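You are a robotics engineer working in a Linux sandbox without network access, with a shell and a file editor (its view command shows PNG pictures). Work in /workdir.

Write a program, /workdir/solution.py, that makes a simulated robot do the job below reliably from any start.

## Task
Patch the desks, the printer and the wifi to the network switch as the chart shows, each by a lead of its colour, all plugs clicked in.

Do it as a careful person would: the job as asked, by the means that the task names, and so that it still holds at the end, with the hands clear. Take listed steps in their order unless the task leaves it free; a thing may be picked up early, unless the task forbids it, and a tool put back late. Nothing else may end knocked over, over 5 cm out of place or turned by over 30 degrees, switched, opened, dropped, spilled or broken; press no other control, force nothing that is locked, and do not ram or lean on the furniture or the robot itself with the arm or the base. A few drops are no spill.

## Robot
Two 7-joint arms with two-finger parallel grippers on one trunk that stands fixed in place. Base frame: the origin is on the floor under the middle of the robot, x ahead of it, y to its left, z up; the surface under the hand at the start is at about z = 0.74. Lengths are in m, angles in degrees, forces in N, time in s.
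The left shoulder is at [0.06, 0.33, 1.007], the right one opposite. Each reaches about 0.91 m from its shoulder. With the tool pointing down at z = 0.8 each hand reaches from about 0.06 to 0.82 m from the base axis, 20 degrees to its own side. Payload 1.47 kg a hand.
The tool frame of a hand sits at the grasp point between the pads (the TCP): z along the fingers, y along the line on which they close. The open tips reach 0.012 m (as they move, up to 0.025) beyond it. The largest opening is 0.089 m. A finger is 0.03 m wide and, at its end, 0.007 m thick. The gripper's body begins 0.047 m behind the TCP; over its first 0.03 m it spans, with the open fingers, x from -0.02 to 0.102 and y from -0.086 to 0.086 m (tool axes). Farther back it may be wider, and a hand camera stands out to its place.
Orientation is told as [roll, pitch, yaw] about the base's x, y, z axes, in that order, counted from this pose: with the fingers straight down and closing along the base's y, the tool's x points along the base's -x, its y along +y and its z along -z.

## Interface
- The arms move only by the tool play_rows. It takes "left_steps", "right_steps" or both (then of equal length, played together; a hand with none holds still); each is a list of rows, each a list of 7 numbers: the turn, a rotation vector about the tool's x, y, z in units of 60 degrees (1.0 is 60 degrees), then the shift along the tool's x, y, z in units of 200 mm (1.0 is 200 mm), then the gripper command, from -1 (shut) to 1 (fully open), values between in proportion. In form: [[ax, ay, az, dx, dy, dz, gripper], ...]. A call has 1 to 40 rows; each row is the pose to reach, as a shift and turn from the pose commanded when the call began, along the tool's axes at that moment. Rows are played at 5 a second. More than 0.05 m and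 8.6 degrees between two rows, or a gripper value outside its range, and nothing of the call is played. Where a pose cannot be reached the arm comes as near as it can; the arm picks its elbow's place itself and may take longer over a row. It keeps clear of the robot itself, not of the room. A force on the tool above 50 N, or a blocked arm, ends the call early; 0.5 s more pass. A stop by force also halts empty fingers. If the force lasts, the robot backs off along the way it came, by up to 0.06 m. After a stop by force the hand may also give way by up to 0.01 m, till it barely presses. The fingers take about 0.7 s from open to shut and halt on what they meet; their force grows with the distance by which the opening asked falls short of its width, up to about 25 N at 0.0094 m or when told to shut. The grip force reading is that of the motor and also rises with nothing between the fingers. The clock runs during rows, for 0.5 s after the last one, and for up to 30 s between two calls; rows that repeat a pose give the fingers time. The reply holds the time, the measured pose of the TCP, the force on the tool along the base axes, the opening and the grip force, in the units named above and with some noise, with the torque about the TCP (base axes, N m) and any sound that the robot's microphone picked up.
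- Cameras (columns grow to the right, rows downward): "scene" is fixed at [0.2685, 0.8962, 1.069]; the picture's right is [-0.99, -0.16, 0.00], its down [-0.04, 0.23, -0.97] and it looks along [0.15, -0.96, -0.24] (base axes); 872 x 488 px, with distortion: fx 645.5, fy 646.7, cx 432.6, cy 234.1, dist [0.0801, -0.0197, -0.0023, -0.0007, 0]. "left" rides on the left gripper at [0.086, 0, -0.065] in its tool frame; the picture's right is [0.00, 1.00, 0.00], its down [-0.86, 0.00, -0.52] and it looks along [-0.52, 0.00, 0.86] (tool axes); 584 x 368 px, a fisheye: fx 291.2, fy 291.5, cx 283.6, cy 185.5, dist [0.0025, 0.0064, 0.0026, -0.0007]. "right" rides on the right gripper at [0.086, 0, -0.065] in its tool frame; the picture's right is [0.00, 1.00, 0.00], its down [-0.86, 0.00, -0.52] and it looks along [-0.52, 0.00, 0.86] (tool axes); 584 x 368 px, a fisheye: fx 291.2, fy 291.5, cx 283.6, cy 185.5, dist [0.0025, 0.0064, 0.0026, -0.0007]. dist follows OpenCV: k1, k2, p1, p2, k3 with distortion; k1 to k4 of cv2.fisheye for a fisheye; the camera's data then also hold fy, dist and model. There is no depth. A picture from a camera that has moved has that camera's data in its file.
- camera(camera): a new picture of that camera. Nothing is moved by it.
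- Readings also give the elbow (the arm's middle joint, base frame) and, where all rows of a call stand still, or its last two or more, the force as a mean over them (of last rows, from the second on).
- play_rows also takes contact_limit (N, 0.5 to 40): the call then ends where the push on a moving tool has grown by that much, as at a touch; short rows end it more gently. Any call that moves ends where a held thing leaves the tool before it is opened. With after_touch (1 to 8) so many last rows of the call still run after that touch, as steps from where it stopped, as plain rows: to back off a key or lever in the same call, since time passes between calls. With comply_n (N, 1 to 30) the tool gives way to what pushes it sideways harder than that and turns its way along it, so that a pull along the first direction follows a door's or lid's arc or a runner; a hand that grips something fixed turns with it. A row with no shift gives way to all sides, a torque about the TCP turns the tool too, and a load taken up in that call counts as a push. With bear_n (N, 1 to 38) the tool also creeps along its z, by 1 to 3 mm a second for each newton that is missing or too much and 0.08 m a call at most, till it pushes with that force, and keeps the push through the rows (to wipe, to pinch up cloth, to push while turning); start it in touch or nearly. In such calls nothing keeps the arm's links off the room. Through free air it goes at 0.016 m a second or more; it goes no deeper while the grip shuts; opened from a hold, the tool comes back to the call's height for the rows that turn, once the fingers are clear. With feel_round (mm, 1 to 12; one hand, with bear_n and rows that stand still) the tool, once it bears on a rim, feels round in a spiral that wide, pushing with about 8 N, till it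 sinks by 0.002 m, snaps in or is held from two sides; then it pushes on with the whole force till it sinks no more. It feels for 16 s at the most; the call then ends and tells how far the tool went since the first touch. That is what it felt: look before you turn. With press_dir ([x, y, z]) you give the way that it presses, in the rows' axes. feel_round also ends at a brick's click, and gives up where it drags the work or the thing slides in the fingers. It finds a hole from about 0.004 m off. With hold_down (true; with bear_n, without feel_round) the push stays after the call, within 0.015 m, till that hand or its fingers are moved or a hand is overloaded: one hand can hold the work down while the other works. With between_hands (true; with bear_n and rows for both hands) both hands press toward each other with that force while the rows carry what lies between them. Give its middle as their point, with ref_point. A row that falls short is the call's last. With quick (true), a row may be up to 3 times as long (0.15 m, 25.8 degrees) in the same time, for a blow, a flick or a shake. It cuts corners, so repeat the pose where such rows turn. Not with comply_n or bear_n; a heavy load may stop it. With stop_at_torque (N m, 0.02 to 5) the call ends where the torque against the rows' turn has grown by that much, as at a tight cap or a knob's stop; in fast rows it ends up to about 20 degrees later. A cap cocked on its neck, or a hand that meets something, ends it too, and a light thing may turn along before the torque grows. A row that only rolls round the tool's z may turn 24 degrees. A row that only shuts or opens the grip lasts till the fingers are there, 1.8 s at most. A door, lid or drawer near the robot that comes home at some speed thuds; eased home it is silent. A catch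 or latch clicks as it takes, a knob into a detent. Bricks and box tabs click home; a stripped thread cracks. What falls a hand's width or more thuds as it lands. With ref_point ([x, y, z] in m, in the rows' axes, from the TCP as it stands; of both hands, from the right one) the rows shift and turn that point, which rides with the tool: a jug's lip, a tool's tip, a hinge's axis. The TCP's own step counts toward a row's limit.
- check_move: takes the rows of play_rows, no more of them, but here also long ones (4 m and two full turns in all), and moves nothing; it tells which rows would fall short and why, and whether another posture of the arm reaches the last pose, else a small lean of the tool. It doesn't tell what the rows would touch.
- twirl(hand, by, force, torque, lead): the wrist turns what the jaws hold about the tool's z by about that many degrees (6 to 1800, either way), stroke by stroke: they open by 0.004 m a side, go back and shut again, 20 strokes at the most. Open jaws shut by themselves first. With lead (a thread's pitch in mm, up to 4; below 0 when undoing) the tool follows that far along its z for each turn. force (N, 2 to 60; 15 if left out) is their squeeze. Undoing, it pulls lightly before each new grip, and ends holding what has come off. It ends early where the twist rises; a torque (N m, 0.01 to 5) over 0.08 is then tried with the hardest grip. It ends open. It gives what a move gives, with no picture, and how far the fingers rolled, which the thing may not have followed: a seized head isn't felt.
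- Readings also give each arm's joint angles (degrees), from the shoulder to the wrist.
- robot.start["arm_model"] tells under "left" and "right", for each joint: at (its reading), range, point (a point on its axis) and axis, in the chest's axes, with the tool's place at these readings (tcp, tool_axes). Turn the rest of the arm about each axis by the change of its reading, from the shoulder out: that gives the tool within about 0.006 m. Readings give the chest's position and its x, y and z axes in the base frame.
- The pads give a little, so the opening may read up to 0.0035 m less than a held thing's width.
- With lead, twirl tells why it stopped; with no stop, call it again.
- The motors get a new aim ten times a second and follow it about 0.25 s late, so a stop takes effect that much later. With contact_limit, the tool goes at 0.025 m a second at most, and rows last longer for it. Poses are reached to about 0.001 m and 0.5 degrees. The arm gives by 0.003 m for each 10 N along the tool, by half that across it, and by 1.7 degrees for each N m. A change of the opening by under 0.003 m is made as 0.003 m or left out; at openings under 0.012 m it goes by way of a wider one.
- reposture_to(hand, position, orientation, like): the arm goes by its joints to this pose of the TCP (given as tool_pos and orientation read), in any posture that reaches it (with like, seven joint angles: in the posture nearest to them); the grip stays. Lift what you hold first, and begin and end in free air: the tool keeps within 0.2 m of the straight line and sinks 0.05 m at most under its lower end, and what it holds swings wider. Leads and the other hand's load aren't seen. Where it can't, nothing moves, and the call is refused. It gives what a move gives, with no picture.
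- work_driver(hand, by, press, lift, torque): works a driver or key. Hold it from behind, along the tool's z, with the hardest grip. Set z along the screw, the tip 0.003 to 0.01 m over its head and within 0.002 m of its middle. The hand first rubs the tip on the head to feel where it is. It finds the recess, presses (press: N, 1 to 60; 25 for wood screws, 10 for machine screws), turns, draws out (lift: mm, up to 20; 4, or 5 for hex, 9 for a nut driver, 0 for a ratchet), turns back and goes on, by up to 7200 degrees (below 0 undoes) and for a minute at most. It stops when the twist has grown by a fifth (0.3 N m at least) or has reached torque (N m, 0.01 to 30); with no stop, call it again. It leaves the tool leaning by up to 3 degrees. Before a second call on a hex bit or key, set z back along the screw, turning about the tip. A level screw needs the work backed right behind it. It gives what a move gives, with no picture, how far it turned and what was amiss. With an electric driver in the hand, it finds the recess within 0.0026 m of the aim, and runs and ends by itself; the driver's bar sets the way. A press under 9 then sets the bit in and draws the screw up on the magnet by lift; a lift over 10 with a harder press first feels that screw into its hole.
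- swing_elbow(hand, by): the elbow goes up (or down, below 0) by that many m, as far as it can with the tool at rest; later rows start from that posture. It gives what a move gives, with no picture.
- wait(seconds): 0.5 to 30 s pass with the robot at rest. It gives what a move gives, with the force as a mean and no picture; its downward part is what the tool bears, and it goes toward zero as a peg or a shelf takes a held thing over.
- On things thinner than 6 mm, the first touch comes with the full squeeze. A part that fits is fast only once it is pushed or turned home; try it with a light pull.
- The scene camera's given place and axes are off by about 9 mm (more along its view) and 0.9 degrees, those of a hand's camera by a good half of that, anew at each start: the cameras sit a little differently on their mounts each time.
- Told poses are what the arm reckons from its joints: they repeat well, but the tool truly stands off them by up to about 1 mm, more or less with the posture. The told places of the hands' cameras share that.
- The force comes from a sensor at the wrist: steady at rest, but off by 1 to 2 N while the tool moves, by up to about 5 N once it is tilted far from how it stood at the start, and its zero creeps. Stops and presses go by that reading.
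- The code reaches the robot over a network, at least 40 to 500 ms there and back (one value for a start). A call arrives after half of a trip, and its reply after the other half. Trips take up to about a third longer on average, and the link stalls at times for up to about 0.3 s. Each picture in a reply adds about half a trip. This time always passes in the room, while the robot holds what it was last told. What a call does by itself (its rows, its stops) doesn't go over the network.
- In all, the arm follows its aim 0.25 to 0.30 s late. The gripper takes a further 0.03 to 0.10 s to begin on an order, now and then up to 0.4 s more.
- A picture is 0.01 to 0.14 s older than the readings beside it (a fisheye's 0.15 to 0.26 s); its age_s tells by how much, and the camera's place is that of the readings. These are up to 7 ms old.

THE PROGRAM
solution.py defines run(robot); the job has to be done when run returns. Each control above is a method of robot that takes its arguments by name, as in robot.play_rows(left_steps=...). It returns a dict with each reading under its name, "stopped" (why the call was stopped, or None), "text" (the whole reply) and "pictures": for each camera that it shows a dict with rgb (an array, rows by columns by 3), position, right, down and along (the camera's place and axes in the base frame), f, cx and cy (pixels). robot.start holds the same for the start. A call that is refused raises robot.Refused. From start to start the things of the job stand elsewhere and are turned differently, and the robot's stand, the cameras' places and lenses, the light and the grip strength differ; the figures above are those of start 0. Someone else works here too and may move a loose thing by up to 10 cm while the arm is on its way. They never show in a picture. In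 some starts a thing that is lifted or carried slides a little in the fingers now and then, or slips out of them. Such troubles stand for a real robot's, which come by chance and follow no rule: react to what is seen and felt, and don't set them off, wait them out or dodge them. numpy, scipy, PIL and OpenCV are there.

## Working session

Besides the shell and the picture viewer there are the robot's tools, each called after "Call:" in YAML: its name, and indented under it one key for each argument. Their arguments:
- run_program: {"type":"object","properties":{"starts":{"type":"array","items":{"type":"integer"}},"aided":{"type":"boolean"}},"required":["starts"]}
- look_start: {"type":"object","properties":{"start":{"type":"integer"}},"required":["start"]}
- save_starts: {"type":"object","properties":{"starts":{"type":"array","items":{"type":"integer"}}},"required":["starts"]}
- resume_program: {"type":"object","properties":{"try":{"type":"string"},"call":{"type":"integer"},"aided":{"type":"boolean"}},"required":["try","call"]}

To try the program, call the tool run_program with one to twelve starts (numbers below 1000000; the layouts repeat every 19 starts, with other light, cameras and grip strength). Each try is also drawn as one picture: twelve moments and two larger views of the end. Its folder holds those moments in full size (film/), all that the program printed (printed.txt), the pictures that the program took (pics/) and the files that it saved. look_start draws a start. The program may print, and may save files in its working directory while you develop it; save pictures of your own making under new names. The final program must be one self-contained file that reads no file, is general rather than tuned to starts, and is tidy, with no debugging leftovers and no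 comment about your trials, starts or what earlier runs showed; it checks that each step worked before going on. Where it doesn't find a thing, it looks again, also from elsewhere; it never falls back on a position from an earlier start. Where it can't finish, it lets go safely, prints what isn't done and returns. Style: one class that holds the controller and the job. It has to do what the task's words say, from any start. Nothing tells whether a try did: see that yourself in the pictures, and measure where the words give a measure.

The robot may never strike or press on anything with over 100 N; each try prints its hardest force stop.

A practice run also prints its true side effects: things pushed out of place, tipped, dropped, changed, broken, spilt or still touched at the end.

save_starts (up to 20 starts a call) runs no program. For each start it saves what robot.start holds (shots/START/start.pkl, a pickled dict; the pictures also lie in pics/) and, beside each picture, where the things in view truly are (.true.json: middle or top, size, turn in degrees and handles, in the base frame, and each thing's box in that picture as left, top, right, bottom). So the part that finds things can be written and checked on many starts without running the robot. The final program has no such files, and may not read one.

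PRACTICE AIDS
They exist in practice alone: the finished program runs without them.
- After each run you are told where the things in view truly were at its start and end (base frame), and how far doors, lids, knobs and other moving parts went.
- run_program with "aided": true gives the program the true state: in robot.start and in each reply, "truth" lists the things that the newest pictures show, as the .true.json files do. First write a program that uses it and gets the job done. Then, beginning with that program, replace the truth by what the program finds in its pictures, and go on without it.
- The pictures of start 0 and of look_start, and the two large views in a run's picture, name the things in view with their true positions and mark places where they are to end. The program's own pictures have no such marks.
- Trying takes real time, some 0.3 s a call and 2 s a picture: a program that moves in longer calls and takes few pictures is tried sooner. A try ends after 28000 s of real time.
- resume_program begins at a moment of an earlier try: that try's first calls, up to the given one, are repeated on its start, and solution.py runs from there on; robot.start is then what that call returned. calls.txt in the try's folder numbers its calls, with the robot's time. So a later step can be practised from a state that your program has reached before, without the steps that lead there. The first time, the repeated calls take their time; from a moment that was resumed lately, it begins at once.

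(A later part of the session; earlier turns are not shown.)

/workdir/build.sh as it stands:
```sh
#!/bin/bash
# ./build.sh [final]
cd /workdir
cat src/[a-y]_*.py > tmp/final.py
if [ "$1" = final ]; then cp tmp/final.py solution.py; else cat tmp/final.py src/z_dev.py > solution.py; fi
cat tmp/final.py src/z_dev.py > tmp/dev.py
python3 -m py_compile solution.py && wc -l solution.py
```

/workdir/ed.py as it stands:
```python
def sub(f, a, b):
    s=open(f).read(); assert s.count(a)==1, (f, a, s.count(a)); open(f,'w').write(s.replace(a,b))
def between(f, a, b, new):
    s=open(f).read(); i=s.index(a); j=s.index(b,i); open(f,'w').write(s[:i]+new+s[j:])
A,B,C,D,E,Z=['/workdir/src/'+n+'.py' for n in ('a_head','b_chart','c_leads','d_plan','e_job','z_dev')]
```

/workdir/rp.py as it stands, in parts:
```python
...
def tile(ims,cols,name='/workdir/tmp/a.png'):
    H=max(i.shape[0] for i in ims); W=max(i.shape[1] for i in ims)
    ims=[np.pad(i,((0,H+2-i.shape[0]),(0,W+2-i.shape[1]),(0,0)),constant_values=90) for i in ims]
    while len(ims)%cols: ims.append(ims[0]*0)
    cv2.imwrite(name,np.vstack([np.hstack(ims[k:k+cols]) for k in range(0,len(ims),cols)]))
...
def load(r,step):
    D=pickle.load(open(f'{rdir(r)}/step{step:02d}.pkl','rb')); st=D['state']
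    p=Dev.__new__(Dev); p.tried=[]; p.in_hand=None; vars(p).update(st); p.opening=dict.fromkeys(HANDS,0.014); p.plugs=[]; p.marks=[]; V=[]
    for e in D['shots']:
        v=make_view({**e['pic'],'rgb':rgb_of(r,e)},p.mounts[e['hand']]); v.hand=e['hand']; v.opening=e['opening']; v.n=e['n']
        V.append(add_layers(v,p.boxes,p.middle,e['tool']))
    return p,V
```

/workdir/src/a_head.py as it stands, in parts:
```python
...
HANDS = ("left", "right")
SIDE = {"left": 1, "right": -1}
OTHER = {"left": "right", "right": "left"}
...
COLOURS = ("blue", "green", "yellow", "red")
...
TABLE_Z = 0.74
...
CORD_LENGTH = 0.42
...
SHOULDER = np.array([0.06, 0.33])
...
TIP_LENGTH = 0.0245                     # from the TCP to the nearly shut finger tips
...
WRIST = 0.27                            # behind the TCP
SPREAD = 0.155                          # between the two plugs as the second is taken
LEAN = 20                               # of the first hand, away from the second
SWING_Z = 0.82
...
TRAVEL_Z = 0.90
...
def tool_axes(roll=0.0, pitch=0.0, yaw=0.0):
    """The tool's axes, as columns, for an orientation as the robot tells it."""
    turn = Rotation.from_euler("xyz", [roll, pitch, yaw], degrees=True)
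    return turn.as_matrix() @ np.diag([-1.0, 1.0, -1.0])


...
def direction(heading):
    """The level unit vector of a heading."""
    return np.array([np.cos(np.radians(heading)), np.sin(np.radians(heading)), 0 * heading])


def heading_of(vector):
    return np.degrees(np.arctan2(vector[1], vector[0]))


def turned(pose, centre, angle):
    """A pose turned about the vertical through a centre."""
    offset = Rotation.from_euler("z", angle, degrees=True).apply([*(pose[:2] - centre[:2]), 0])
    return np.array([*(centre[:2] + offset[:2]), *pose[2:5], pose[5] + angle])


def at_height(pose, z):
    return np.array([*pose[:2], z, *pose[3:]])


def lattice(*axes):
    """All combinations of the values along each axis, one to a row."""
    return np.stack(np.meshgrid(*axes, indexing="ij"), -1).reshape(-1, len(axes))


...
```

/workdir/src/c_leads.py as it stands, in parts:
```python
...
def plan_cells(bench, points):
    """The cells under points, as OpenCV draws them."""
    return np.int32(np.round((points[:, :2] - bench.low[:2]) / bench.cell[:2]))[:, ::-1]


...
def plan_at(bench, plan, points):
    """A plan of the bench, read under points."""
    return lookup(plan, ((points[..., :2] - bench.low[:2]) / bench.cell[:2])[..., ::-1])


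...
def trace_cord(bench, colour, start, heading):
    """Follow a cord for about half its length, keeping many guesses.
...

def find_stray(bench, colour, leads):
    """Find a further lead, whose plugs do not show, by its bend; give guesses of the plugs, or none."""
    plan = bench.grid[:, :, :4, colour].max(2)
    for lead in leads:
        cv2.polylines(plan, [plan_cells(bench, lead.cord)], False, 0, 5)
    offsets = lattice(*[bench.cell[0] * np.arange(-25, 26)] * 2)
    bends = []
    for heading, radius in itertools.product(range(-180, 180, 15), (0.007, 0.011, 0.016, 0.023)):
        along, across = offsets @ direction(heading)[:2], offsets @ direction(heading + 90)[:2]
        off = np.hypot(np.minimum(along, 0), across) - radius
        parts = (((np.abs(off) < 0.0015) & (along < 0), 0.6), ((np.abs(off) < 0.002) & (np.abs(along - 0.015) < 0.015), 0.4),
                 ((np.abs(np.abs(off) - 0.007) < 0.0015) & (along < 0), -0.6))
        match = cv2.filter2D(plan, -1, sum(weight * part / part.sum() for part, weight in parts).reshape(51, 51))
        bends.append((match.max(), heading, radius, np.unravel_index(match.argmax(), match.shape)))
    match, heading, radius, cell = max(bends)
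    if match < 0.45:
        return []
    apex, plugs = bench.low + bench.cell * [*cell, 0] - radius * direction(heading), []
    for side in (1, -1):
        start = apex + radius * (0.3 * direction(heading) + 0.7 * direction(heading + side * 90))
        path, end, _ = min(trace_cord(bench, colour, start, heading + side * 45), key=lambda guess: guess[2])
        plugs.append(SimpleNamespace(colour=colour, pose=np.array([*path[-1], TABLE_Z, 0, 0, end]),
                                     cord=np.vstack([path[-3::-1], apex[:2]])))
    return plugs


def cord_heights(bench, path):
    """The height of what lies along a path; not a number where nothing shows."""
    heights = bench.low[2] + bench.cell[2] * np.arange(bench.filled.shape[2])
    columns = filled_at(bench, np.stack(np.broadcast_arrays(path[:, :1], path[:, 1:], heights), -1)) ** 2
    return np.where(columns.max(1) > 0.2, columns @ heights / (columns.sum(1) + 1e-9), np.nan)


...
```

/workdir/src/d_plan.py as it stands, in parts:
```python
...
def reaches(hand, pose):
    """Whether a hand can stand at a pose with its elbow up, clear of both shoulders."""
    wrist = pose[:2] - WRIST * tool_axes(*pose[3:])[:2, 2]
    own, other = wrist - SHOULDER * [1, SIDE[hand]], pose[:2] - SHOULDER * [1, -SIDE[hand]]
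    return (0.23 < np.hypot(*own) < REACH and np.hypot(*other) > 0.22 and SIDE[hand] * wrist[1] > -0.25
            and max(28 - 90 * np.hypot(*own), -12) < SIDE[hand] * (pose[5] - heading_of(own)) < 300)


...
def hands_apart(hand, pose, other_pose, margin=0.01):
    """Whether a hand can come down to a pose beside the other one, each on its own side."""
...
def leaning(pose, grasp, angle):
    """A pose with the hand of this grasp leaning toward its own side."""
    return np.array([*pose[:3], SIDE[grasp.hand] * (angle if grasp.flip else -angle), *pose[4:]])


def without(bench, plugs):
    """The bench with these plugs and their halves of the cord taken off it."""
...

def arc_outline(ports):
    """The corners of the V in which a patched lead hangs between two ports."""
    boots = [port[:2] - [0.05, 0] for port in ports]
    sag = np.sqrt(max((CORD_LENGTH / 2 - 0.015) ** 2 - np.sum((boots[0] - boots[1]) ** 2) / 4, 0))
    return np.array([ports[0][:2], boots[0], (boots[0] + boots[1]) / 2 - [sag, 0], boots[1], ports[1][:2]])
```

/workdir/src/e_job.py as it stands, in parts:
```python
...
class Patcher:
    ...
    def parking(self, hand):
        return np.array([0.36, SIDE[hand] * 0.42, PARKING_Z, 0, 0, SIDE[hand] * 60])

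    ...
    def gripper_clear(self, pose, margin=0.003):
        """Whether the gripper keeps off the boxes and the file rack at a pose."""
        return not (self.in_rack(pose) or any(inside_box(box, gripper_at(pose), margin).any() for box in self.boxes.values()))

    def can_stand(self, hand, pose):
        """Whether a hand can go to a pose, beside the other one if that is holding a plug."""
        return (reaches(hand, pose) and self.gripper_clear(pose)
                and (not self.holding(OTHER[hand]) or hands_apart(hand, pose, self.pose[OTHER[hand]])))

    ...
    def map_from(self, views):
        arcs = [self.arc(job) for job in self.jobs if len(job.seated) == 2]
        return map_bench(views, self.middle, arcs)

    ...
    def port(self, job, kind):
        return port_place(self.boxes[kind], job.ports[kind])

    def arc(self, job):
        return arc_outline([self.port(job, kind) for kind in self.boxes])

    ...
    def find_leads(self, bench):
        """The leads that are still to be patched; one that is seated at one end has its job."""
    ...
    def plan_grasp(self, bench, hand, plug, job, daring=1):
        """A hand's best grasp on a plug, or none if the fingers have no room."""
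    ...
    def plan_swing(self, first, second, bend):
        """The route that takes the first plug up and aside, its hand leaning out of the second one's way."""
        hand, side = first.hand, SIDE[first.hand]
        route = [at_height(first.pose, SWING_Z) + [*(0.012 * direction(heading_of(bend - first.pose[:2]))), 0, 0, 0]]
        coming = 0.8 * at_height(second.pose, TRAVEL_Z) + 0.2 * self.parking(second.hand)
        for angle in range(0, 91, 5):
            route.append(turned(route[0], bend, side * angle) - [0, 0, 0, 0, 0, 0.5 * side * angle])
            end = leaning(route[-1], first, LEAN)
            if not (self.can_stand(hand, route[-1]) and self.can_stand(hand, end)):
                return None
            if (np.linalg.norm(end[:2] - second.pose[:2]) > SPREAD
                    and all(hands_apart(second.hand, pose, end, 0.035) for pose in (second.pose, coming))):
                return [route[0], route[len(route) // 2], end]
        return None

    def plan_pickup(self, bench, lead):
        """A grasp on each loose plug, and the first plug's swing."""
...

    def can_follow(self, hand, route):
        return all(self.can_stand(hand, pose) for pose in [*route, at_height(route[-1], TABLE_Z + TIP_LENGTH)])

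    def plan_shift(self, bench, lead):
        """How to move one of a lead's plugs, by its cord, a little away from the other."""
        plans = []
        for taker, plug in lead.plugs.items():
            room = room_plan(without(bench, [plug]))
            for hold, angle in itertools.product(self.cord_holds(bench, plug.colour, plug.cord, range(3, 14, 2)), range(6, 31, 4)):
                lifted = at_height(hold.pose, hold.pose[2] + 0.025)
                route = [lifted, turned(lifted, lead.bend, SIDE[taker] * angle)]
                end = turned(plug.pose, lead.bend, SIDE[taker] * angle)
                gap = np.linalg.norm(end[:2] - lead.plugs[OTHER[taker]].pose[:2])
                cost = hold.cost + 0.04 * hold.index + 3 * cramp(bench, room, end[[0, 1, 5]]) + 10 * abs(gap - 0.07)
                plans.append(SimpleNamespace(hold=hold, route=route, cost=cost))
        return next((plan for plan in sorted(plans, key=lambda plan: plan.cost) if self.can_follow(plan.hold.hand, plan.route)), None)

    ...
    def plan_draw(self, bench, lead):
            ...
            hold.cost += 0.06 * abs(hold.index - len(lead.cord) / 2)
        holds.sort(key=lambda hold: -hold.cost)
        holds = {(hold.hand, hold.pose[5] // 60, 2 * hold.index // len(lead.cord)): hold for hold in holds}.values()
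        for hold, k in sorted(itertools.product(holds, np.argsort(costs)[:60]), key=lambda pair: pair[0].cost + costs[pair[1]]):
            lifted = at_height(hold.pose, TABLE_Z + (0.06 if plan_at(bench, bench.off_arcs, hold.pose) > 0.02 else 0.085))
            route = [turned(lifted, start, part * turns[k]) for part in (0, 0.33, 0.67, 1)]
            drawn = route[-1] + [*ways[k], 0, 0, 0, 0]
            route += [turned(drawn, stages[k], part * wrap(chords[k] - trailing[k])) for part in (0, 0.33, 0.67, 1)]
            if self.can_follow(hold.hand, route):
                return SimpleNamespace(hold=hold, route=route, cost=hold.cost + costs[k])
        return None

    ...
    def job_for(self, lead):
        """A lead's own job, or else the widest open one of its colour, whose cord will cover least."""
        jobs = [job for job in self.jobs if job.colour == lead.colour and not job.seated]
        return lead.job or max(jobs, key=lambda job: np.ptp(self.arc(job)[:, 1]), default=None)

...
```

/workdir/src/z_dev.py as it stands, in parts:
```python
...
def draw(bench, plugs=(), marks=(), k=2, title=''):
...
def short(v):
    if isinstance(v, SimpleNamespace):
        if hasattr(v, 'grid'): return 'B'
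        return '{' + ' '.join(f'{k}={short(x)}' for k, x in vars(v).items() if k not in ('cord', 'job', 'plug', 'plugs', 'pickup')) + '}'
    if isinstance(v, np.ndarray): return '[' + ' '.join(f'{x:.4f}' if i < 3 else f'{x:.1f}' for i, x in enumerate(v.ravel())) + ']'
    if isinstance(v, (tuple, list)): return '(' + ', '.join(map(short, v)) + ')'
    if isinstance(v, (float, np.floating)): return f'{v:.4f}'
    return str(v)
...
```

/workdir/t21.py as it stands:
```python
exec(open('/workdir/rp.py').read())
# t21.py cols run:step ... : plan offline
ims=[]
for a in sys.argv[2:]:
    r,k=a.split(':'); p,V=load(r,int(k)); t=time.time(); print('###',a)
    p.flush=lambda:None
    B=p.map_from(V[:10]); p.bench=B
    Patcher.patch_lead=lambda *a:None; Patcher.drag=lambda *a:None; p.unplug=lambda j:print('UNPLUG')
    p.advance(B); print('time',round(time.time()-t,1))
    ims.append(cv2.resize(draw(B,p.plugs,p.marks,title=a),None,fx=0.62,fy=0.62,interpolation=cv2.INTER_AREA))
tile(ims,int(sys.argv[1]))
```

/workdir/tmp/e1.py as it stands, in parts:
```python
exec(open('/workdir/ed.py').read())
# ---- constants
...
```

View /workdir/tmp/a.png

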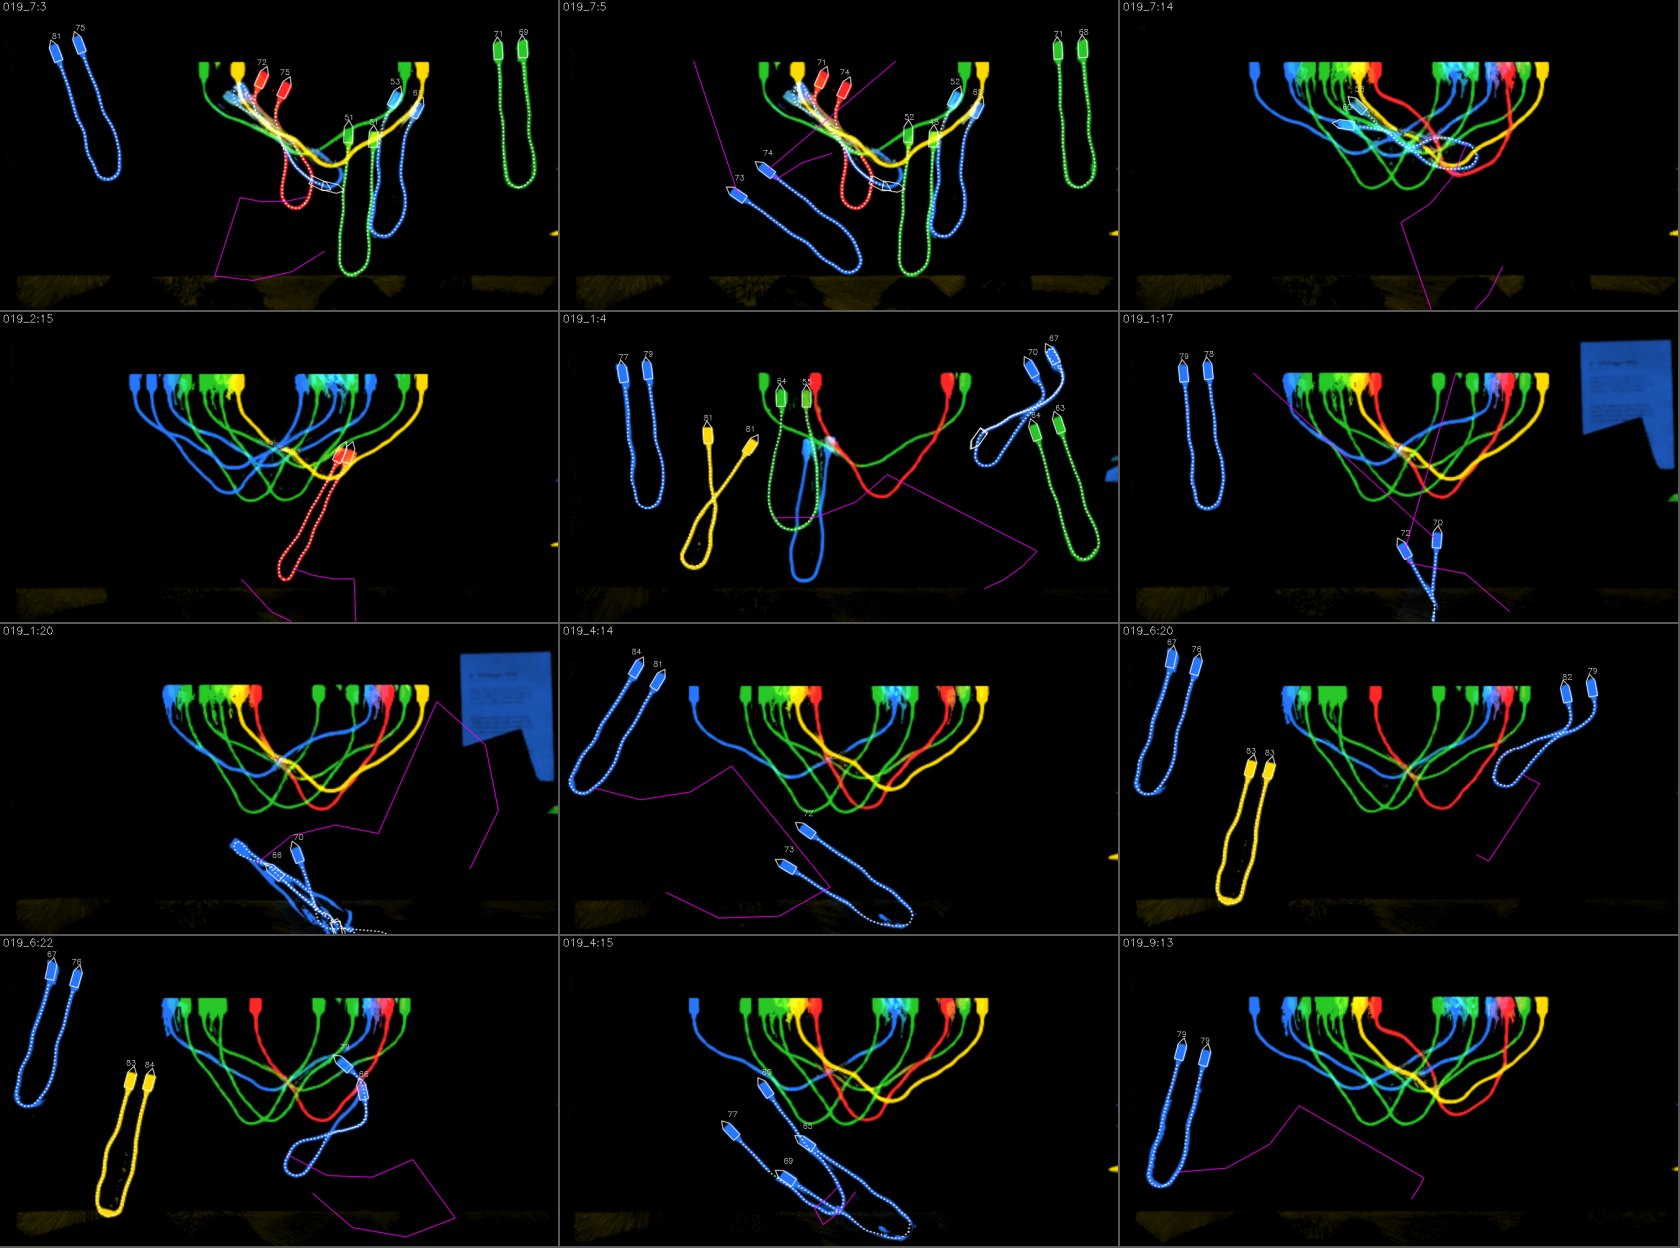

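```bash
cd /workdir; cat > tmp/e2.py <<'EOF'
exec(open('/workdir/ed.py').read())
between(C,'''def find_stray(''','''def cord_heights(''','''def find_stray(bench, colour, leads):
    """Find a further lead, whose plugs do not show, by its bend; give guesses of the plugs, or none."""
    plan = bench.grid[:, :, :4, colour].max(2)
    plan -= cv2.dilate(cv2.erode(plan, np.ones((4, 4), np.uint8)), np.ones((6, 6), np.uint8))       # plugs
    for lead in leads:
        cv2.polylines(plan, [plan_cells(bench, lead.cord)], False, 0, 5)
    offsets = lattice(*[bench.cell[0] * np.arange(-25, 26)] * 2)
    bends = []
    for heading, radius in itertools.product(range(-180, 180, 15), (0.007, 0.011, 0.016, 0.023)):
        along, across = offsets @ direction(heading)[:2], offsets @ direction(heading + 90)[:2]
        off = np.hypot(np.minimum(along, 0), across) - radius
        parts = (((np.abs(off) < 0.0015) & (along < 0), 0.6), ((np.abs(off) < 0.002) & (np.abs(along - 0.015) < 0.015), 0.4),
                 ((np.abs(np.abs(off) - 0.007) < 0.0015) & (along < 0), -0.6))
        match = cv2.filter2D(plan.clip(0), -1, sum(weight * part / part.sum() for part, weight in parts).reshape(51, 51))
        bends.append((match.max(), heading, radius, np.unravel_index(match.argmax(), match.shape)))
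    for match, heading, radius, cell in sorted(bends, reverse=True)[:8]:
        apex, plugs = bench.low + bench.cell * [*cell, 0] - radius * direction(heading), []
        for side in (1, -1):
            start = apex + radius * (0.3 * direction(heading) + 0.7 * direction(heading + side * 90))
            path, end, cost = min(trace_cord(bench, colour, start, heading + side * 45), key=lambda guess: guess[2])
            path = path[:np.linalg.norm(path - apex[:2], axis=1).argmax() + 1]
            if match > 0.3 and cost < 15 and len(path) > 24 and path[-1, 0] > bench.edge:
                plugs.append(SimpleNamespace(colour=colour, pose=np.array([*path[-1], TABLE_Z, 0, 0, heading_of(path[-1] - path[-4])]),
                                             cord=np.vstack([path[-3::-1], apex[:2]])))
        if len(plugs) == 2 and np.linalg.norm(plugs[0].pose[:2] - plugs[1].pose[:2]) < 0.13:
            return plugs
    return []


''')
sub(C,'''            path, end, cost = min(''','''            path, _, cost = min(''')
between(E,'''    def can_follow(''','''    def plan_shift(''','''    def can_follow(self, bench, hand, route):
        """Whether a hand can go along a route and down at its end, coming no nearer to the patched leads than it must."""
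        off_arcs = plan_at(bench, bench.off_arcs + 0.001, np.linspace(route[:-1], route[1:], 6))
        return (off_arcs[off_arcs > 0].min(initial=1) >= min(off_arcs[0, 0], 0.015)
                and all(self.can_stand(hand, pose) for pose in [*route, at_height(route[-1], TABLE_Z + TIP_LENGTH)]))

''')
sub(E,'''self.can_follow(plan.hold.hand, plan.route)''','''self.can_follow(bench, plan.hold.hand, plan.route)''')
sub(E,'''self.can_follow(hold.hand, route)''','''self.can_follow(bench, hold.hand, route)''')
EOF
python3 tmp/e2.py; cat > t23.py <<'EOF'
exec(open('/workdir/rp.py').read())
ims=[]
for a in sys.argv[1:]:
    r,k=a.split(':'); p,V=load(r,int(k)); B=p.map_from(V[:10])
    ims.append(draw(B,marks=[p.arc(j) for j in p.jobs if len(j.seated)==2],title=a,k=3)[100:520,300:1050])
tile(ims,2)
EOF
python3 t23.py 019_4:14 019_9:15 019_6:20 019_2:15 019_7:8 019_1:17
```

```text
(no output)
```

View /workdir/tmp/a.png

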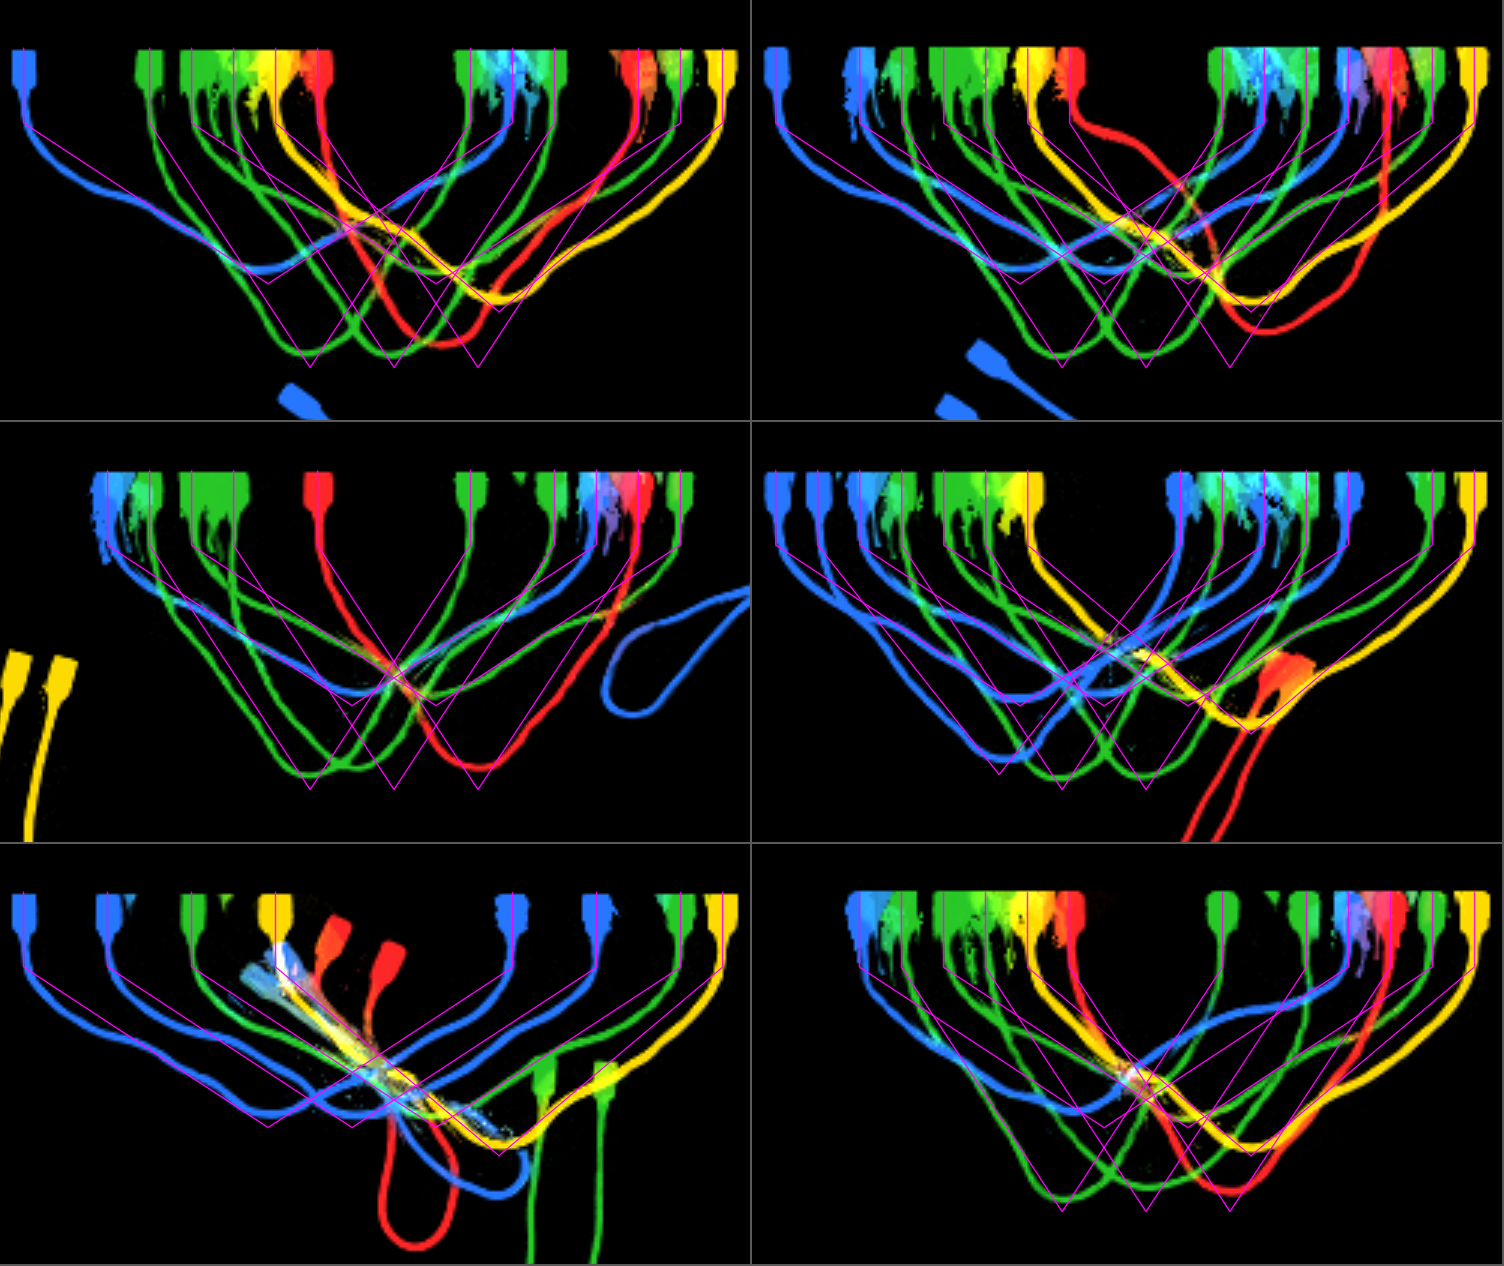

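```bash
cd /workdir; cat > tmp/e3.py <<'EOF'
exec(open('/workdir/ed.py').read())
s=open(D).read(); i=s.index('def arc_outline(')
open(D,'w').write(s[:i]+'''def arc_outline(ports):
    """The corners of the blunt V in which a patched lead hangs between two ports, the left one first."""
    left, right = (port[:2] for port in ports)
    sag = np.sqrt(max((CORD_LENGTH / 2 - 0.015) ** 2 - np.sum((left - right) ** 2) / 4, 0))
    apex = (left + right) / 2 - [0.042 + sag, 0]
    return np.array([left, left - [0.064, 0], apex + [0, 0.016], apex - [0, 0.016], right - [0.064, 0], right])
''')
EOF
python3 tmp/e3.py; cat > t24.py <<'EOF'
exec(open('/workdir/rp.py').read())
# why are leads in the clear not picked up?
for a in sys.argv[1:]:
  r,ks=a.split(':')
  for k in ks.split(','):
    p,V=load(r,int(k)); B=p.map_from(V[:10])
    for l in p.find_leads(B):
        if l.job or not l.sure: continue
        P=l.plugs; job=p.job_for(l)
        off=min(plan_at(B,B.off_arcs,q.pose) for q in P.values())
        if off<0.003 or abs(P['left'].pose[1]-p.middle[1])>0.3 or p.plan_pickup(B,l): continue
        why=[]
        for h in HANDS:
            f=p.plan_grasp(B,h,P[h],job); s=p.plan_grasp(without(B,[P[h]]),OTHER[h],P[OTHER[h]],job)
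            fr=p.plan_grasp(B,h,P[h],job,99); sr=p.plan_grasp(without(B,[P[h]]),OTHER[h],P[OTHER[h]],job,99)
            why.append(f"{h[0]}: first={fr and round(fr.cost,1)}{'F' if fr and fr.flip else ''} second={sr and round(sr.cost,1)}{'F' if sr and sr.flip else ''} swing={bool(fr and sr and p.plan_swing(fr,sr,l.bend))}")
        print(r,k,COLOURS[l.colour][0],[f"{q.pose[0]:.2f},{q.pose[1]:.2f},h{q.pose[5]:.0f}" for q in P.values()],'gap %.0f off %.0f'%(1000*np.linalg.norm(P['left'].pose[:2]-P['right'].pose[:2]),off*1000),*why)
EOF
python3 t24.py 019_4:4,5,6,7,14,15,18 019_2:4,8,10,13,19 019_6:8,11,12,15,17,18,23,24,25 019_9:7,9,14 019_7:1,4 019_1:9,14 2>&1 | grep -v pairs
```

```text
019_4 4 b ['0.44,0.07,h25', '0.44,0.09,h44'] gap 24 off 64 l: first=6.6 second=0.2 swing=False r: first=10.0 second=0.1 swing=True
019_4 5 b ['0.38,0.13,h73', '0.39,0.10,h33'] gap 24 off 106 l: first=8.7 second=0.1 swing=False r: first=11.0 second=0.1 swing=True
019_4 6 b ['0.39,0.12,h47', '0.41,0.10,h61'] gap 26 off 85 l: first=0.9 second=0.6 swing=False r: first=1.3 second=0.3 swing=False
019_4 7 b ['0.36,0.13,h59', '0.41,0.10,h57'] gap 64 off 84 l: first=0.0 second=0.6 swing=False r: first=0.6 second=0.0 swing=False
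019_4 14 b ['0.36,0.13,h59', '0.41,0.10,h54'] gap 65 off 28 l: first=0.0 second=0.6 swing=False r: first=0.6 second=0.0 swing=False
019_4 15 b ['0.43,0.22,h43', '0.50,0.17,h34'] gap 88 off 14 l: first=0.0 second=2.2 swing=False r: first=2.2 second=0.0 swing=True
019_4 15 b ['0.36,0.13,h56', '0.41,0.10,h56'] gap 64 off 29 l: first=1.2 second=1.1 swing=False r: first=1.1 second=1.2 swing=False
019_4 18 b ['0.36,0.13,h57', '0.41,0.10,h54'] gap 63 off 29 l: first=0.0 second=0.7 swing=False r: first=0.7 second=0.0 swing=False
019_2 4 g ['0.46,-0.07,h14', '0.47,-0.09,h26'] gap 21 off 18 l: first=3.7 second=0.2 swing=True r: first=8.8 second=0.1 swing=True
019_2 8 r ['0.45,-0.10,h34', '0.45,-0.11,h25'] gap 15 off 47 l: first=15.8 second=0.1 swing=True r: first=18.6 second=0.0 swing=False
019_2 10 b ['0.36,0.22,h60', '0.38,0.21,h61'] gap 24 off 94 l: first=1.8 second=0.2 swing=False r: first=2.4 second=0.3 swing=True
019_2 10 r ['0.45,-0.10,h33', '0.45,-0.11,h26'] gap 15 off 15 l: first=15.6 second=0.1 swing=True r: first=18.0 second=0.0 swing=False
019_2 13 b ['0.43,-0.08,h-27', '0.43,-0.07,h-19'] gap 17 off 9 l: first=19.0 second=10.5 swing=True r: first=25.2 second=0.7 swing=False
019_2 19 r ['0.39,-0.07,h-40', '0.40,-0.05,h-39'] gap 23 off 29 l: first=5.7 second=0.4 swing=True r: first=2.7 second=0.6 swing=False
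019_6 8 g ['0.54,-0.21,h-9', '0.53,-0.24,h-10'] gap 40 off 70 l: first=None second=0.0 swing=False r: first=0.0 second=None swing=False
019_6 8 y ['0.51,0.29,h-15', '0.50,0.25,h-14'] gap 40 off 81 l: first=0.1 second=None swing=False r: first=None second=0.1 swing=False
019_6 8 r ['0.46,0.13,h-51', '0.45,0.12,h-49'] gap 22 off 61 l: first=5.3F second=0.9 swing=True r: first=5.3 second=1.4F swing=True
019_6 11 g ['0.54,-0.21,h-9', '0.53,-0.24,h-10'] gap 40 off 70 l: first=None second=0.0 swing=False r: first=0.0 second=None swing=False
019_6 11 y ['0.51,0.29,h-15', '0.50,0.25,h-14'] gap 40 off 81 l: first=0.0 second=None swing=False r: first=None second=0.0 swing=False
019_6 12 g ['0.54,-0.21,h-10', '0.53,-0.24,h-10'] gap 40 off 70 l: first=None second=0.0 swing=False r: first=0.0 second=None swing=False
019_6 12 y ['0.51,0.29,h-16', '0.51,0.26,h-15'] gap 30 off 80 l: first=0.4 second=None swing=False r: first=None second=0.1 swing=False
019_6 15 g ['0.54,-0.20,h-9', '0.53,-0.24,h-9'] gap 40 off 69 l: first=None second=0.0 swing=False r: first=0.0 second=None swing=False
019_6 15 g ['0.46,-0.07,h-21', '0.45,-0.09,h-9'] gap 21 off 20 l: first=5.0 second=0.0 swing=True r: first=4.1 second=0.0 swing=True
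019_6 15 y ['0.51,0.29,h-16', '0.51,0.26,h-15'] gap 30 off 80 l: first=0.4 second=None swing=False r: first=None second=0.1 swing=False
019_6 17 g ['0.54,-0.21,h-9', '0.53,-0.24,h-9'] gap 40 off 70 l: first=None second=0.0 swing=False r: first=0.0 second=None swing=False
019_6 17 y ['0.51,0.29,h-15', '0.51,0.26,h-15'] gap 30 off 80 l: first=0.3 second=None swing=False r: first=None second=0.1 swing=False
019_6 18 b ['0.63,-0.22,h12', '0.64,-0.26,h10'] gap 43 off 64 l: first=None second=None swing=False r: first=None second=None swing=False
019_6 18 g ['0.50,-0.16,h-35', '0.45,-0.21,h-43'] gap 70 off 74 l: first=1.1 second=0.0 swing=True r: first=0.0 second=1.1 swing=False
019_6 18 y ['0.51,0.29,h-15', '0.51,0.26,h-15'] gap 30 off 80 l: first=0.5 second=None swing=False r: first=None second=0.1 swing=False
019_6 23 b ['0.47,-0.10,h121', '0.45,-0.12,h108'] gap 23 off 41 l: first=2.9 second=0.5F swing=False r: first=1.2F second=0.1 swing=False
019_6 23 y ['0.51,0.29,h-16', '0.51,0.26,h-15'] gap 30 off 80 l: first=0.4 second=None swing=False r: first=None second=0.1 swing=False
019_6 24 b ['0.45,-0.10,h128', '0.40,-0.06,h143'] gap 66 off 49 l: first=0.5 second=0.4F swing=False r: first=0.4F second=0.2 swing=False
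019_6 24 y ['0.51,0.29,h-15', '0.51,0.26,h-15'] gap 30 off 80 l: first=0.4 second=None swing=False r: first=None second=0.1 swing=False
019_6 25 b ['0.42,-0.16,h104', '0.41,-0.11,h112'] gap 48 off 78 l: first=3.8 second=0.5F swing=False r: first=0.5F second=0.3 swing=False
019_6 25 y ['0.51,0.29,h-16', '0.51,0.26,h-15'] gap 30 off 80 l: first=0.3 second=None swing=False r: first=None second=0.1 swing=False
019_9 7 y ['0.57,0.37,h-18', '0.56,0.33,h-19'] gap 40 off 17 l: first=None second=None swing=False r: first=None second=None swing=False
019_9 9 y ['0.57,0.37,h-18', '0.56,0.33,h-18'] gap 40 off 18 l: first=None second=None swing=False r: first=None second=None swing=False
019_9 14 b ['0.45,0.22,h34', '0.47,0.19,h33'] gap 46 off 7 l: first=0.0 second=4.0 swing=False r: first=4.0 second=0.0 swing=True
019_7 1 g ['0.48,-0.01,h-2', '0.47,-0.05,h-5'] gap 42 off 3 l: first=2.9000000953674316 second=0.6000000238418579 swing=True r: first=0.6000000238418579 second=2.9000000953674316 swing=True
019_7 1 y ['0.55,0.33,h-1', '0.55,0.29,h-5'] gap 39 off 68 l: first=0.10000000149011612 second=None swing=False r: first=None second=0.10000000149011612 swing=False
019_7 4 b ['0.49,0.38,h23', '0.51,0.32,h12'] gap 64 off 101 l: first=0.0 second=None swing=False r: first=None second=0.0 swing=False
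019_1 9 b ['0.38,0.09,h-4', '0.36,0.14,h27'] gap 54 off 62 l: first=0.7 second=5.0 swing=False r: first=5.0 second=0.7 swing=True
019_1 9 y ['0.42,0.24,h35', '0.44,0.23,h41'] gap 21 off 68 l: first=5.7 second=0.1 swing=False r: first=8.6 second=0.3 swing=True
019_1 14 b ['0.53,-0.12,h46', '0.55,-0.16,h43'] gap 48 off 63 l: first=0.2 second=None swing=False r: first=None second=0.2 swing=False
```

```bash
cd /workdir; cat > t25.py <<'EOF'
exec(open('/workdir/rp.py').read())
p,V=load('019_4',14); B=p.map_from(V[:10])
l=[l for l in p.find_leads(B) if l.plugs['left'].pose[0]<0.4][0]; job=p.job_for(l); P=l.plugs
for h in HANDS:
    first=p.plan_grasp(B,h,P[h],job); second=p.plan_grasp(B,OTHER[h],P[OTHER[h]],job); side=SIDE[h]; bend=l.bend
    print(h,short(first.pose),short(second.pose),bend)
    route = [at_height(first.pose, SWING_Z) + [*(0.012 * direction(heading_of(bend - first.pose[:2]))), 0, 0, 0]]
    coming = 0.8 * at_height(second.pose, TRAVEL_Z) + 0.2 * p.parking(second.hand)
    for angle in range(0, 91, 10):
        route.append(turned(route[0], bend, side * angle) - [0, 0, 0, 0, 0, 0.5 * side * angle])
        end = leaning(route[-1], first, LEAN)
        own=end[:2] - WRIST * tool_axes(*end[3:])[:2, 2]-SHOULDER*[1,side]
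        print(angle,short(end),reaches(h,route[-1]),reaches(h,end),p.gripper_clear(end),'d %.3f'%np.linalg.norm(end[:2] - second.pose[:2]),[hands_apart(second.hand, pose, end, 0.035) for pose in (second.pose, coming)],'r %.2f az %.0f'%(np.hypot(*own),heading_of(own)))
EOF
python3 t25.py
```

```text
left [0.3510 0.1238 0.7695 0.0 0.0 59.4] [0.4079 0.0931 0.7694 0.0 0.0 53.6] [ 0.2774 -0.0697]
0 [0.3467 0.1125 0.8200 -20.0 0.0 59.4] True True True d 0.064 [np.False_, np.True_] r 0.27 az -39
10 [0.3140 0.1218 0.8200 -20.0 0.0 64.4] True True True d 0.098 [np.False_, np.True_] r 0.24 az -45
20 [0.2802 0.1253 0.8200 -20.0 0.0 69.4] True False True d 0.132 [np.True_, np.True_] r 0.22 az -52
30 [0.2463 0.1228 0.8200 -20.0 0.0 74.4] True False True d 0.164 [np.True_, np.True_] r 0.21 az -62
40 [0.2134 0.1144 0.8200 -20.0 0.0 79.4] True False True d 0.196 [np.True_, np.True_] r 0.21 az -72
50 [0.1824 0.1005 0.8200 -20.0 0.0 84.4] True False True d 0.226 [np.False_, np.True_] r 0.22 az -82
60 [0.1543 0.0814 0.8200 -20.0 0.0 89.4] True True True d 0.254 [np.False_, np.True_] r 0.25 az -90
70 [0.1299 0.0577 0.8200 -20.0 0.0 94.4] True True True d 0.280 [np.False_, np.True_] r 0.28 az -95
80 [0.1100 0.0302 0.8200 -20.0 0.0 99.4] True True True d 0.304 [np.False_, np.True_] r 0.32 az -97
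90 [0.0952 -0.0004 0.8200 -20.0 0.0 104.4] True True True d 0.326 [np.False_, np.False_] r 0.36 az -99
right [0.4079 0.0931 0.7694 0.0 0.0 53.6] [0.3510 0.1238 0.7695 0.0 0.0 59.4] [ 0.2774 -0.0697]
0 [0.4004 0.0837 0.8200 20.0 0.0 53.6] True False True d 0.064 [np.False_, np.True_] r 0.55 az 41
10 [0.4251 0.0600 0.8200 20.0 0.0 48.6] True True True d 0.098 [np.False_, np.True_] r 0.54 az 37
20 [0.4454 0.0324 0.8200 20.0 0.0 43.6] True True True d 0.131 [np.True_, np.True_] r 0.54 az 33
30 [0.4606 0.0017 0.8200 20.0 0.0 38.6] True True True d 0.164 [np.True_, np.True_] r 0.53 az 30
40 [0.4702 -0.0312 0.8200 20.0 0.0 33.6] True True True d 0.196 [np.True_, np.True_] r 0.51 az 26
50 [0.4740 -0.0652 0.8200 20.0 0.0 28.6] True True True d 0.225 [np.True_, np.True_] r 0.49 az 22
60 [0.4717 -0.0994 0.8200 20.0 0.0 23.6] True True True d 0.254 [np.True_, np.True_] r 0.47 az 18
70 [0.4636 -0.1327 0.8200 20.0 0.0 18.6] True True True d 0.280 [np.True_, np.True_] r 0.45 az 14
80 [0.4498 -0.1641 0.8200 20.0 0.0 13.6] True True True d 0.304 [np.True_, np.True_] r 0.42 az 10
90 [0.4308 -0.1926 0.8200 20.0 0.0 8.6] True True True d 0.326 [np.True_, np.True_] r 0.39 az 7
```

```bash
cd /workdir; cat > tmp/e4.py <<'EOF'
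exec(open('/workdir/ed.py').read())
sub(E,'''            if not (self.can_stand(hand, route[-1]) and self.can_stand(hand, end)):
                return None
            if (np.linalg.norm(end[:2] - second.pose[:2]) > SPREAD
''','''            if not self.can_stand(hand, route[-1]):
                return None
            if (np.linalg.norm(end[:2] - second.pose[:2]) > SPREAD and self.can_stand(hand, end)
''')
sub(E,'''hold.cost + 0.04 * hold.index + 3''','''hold.cost + 0.12 * hold.index + 3''')
EOF
python3 tmp/e4.py && ./build.sh && python3 t21.py 3 019_7:3 019_7:4 019_7:6 019_7:8 019_2:15 019_1:4 019_1:20 019_1:23 019_4:14 019_6:22 019_6:24 019_6:11 | grep -v "  lead\|advance" | cut -c1-200
```

```text
1587 solution.py
### 019_7:3
  pairs blue False 2 [0.81, 0.75, 0.71, 0.61, 0.53, 0.4]
  DRAG draw red {hold={hand=left pose=[0.3798 0.0536 0.7635 0.0 0.0 156.0] opening=0.0140 index=37 cost=0.4394} route=([0.3798 0.0536 0.8000 0.0 0.0 156.0], [0.3725 0.0890 0.8000 0.0 0.0 145.0], [0.37
time 8.0
### 019_7:4
  pairs blue False 3 [0.78, 0.77, 0.69, 0.65, 0.53, 0.37]
  pairs green False 2 [0.71, 0.67, 0.52, 0.48]
  DRAG draw blue {hold={hand=left pose=[0.3075 0.3057 0.7635 0.0 0.0 31.2] opening=0.0140 index=29 cost=0.3784} route=([0.3075 0.3057 0.8000 0.0 0.0 31.2], [0.3214 0.2649 0.8000 0.0 0.0 43.7], [0.3445
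time 7.0
### 019_7:6
  pairs blue False 1 [0.72, 0.6, 0.54, 0.39]
  pairs green False 2 [0.72, 0.68, 0.51, 0.48]
  DRAG draw blue {hold={hand=left pose=[0.4162 0.0596 0.7685 0.0 0.0 48.0] opening=0.0140 index=27 cost=1.3673} route=([0.4162 0.0596 0.8000 0.0 0.0 48.0], [0.3844 0.0945 0.8000 0.0 0.0 29.4], [0.3651
time 7.1
### 019_7:8
  pairs blue False 0 [0.71, 0.44]
  pairs green False 2 [0.72, 0.69, 0.52, 0.48]
  DRAG draw red {hold={hand=right pose=[0.3642 0.0747 0.7637 0.0 0.0 -96.0] opening=0.0140 index=35 cost=2.1784} route=([0.3642 0.0747 0.8000 0.0 0.0 -96.0], [0.3820 0.0205 0.8000 0.0 0.0 -79.6], [0.4
time 7.3
### 019_2:15
  pairs red False 0 [0.64]
  DRAG draw red {hold={hand=left pose=[0.2826 0.0239 0.7642 0.0 0.0 152.5] opening=0.0140 index=41 cost=0.3354} route=([0.2826 0.0239 0.8000 0.0 0.0 152.5], [0.2761 0.0068 0.8000 0.0 0.0 157.7], [0.27
time 4.0
### 019_1:4
  pairs blue False 2 [0.79, 0.77, 0.7, 0.67, 0.66, 0.41]
  PATCH green {'panel': 5, 'switch': 3} {grasps=({hand=left flip=0 pose=[0.5445 -0.1701 0.7693 0.0 0.0 18.9] opening=0.0280 back=0.0085 pitch=0 cost=0.7636}, {hand=right flip=0 pose=[0.5565 -0.2083 0.
time 7.6
### 019_1:20
  pairs blue False 1 [0.7, 0.66, 0.6]
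time 4.9
### 019_1:23
  pairs blue False 0 [0.71, 0.71]
time 3.5
### 019_4:14
  PATCH blue {'panel': 2, 'switch': 4} {grasps=({hand=right flip=0 pose=[0.4079 0.0931 0.7694 0.0 0.0 53.6] opening=0.0280 back=0.0085 pitch=0 cost=0.6348}, {hand=left flip=0 pose=[0.3510 0.1238 0.769
time 3.9
### 019_6:22
  DRAG draw blue {hold={hand=left pose=[0.3937 0.0342 0.7635 0.0 0.0 -26.5] opening=0.0140 index=37 cost=0.1164} route=([0.3937 0.0342 0.8000 0.0 0.0 -26.5], [0.3607 -0.0286 0.8000 0.0 0.0 -1.3], [0.3
time 4.9
### 019_6:24
  DRAG draw blue {hold={hand=right pose=[0.4298 -0.2362 0.7653 0.0 0.0 -88.7] opening=0.0140 index=43 cost=0.3099} route=([0.4298 -0.2362 0.8000 0.0 0.0 -88.7], [0.4261 -0.2362 0.8000 0.0 0.0 -90.0], 
time 5.0
### 019_6:11
  PATCH red {'panel': 7, 'switch': 5} {grasps=({hand=left flip=0 pose=[0.3806 0.1501 0.7707 0.0 0.0 46.8] opening=0.0280 back=0.0085 pitch=0 cost=0.0710}, {hand=right flip=0 pose=[0.3795 -0.1105 0.772
time 5.9
```

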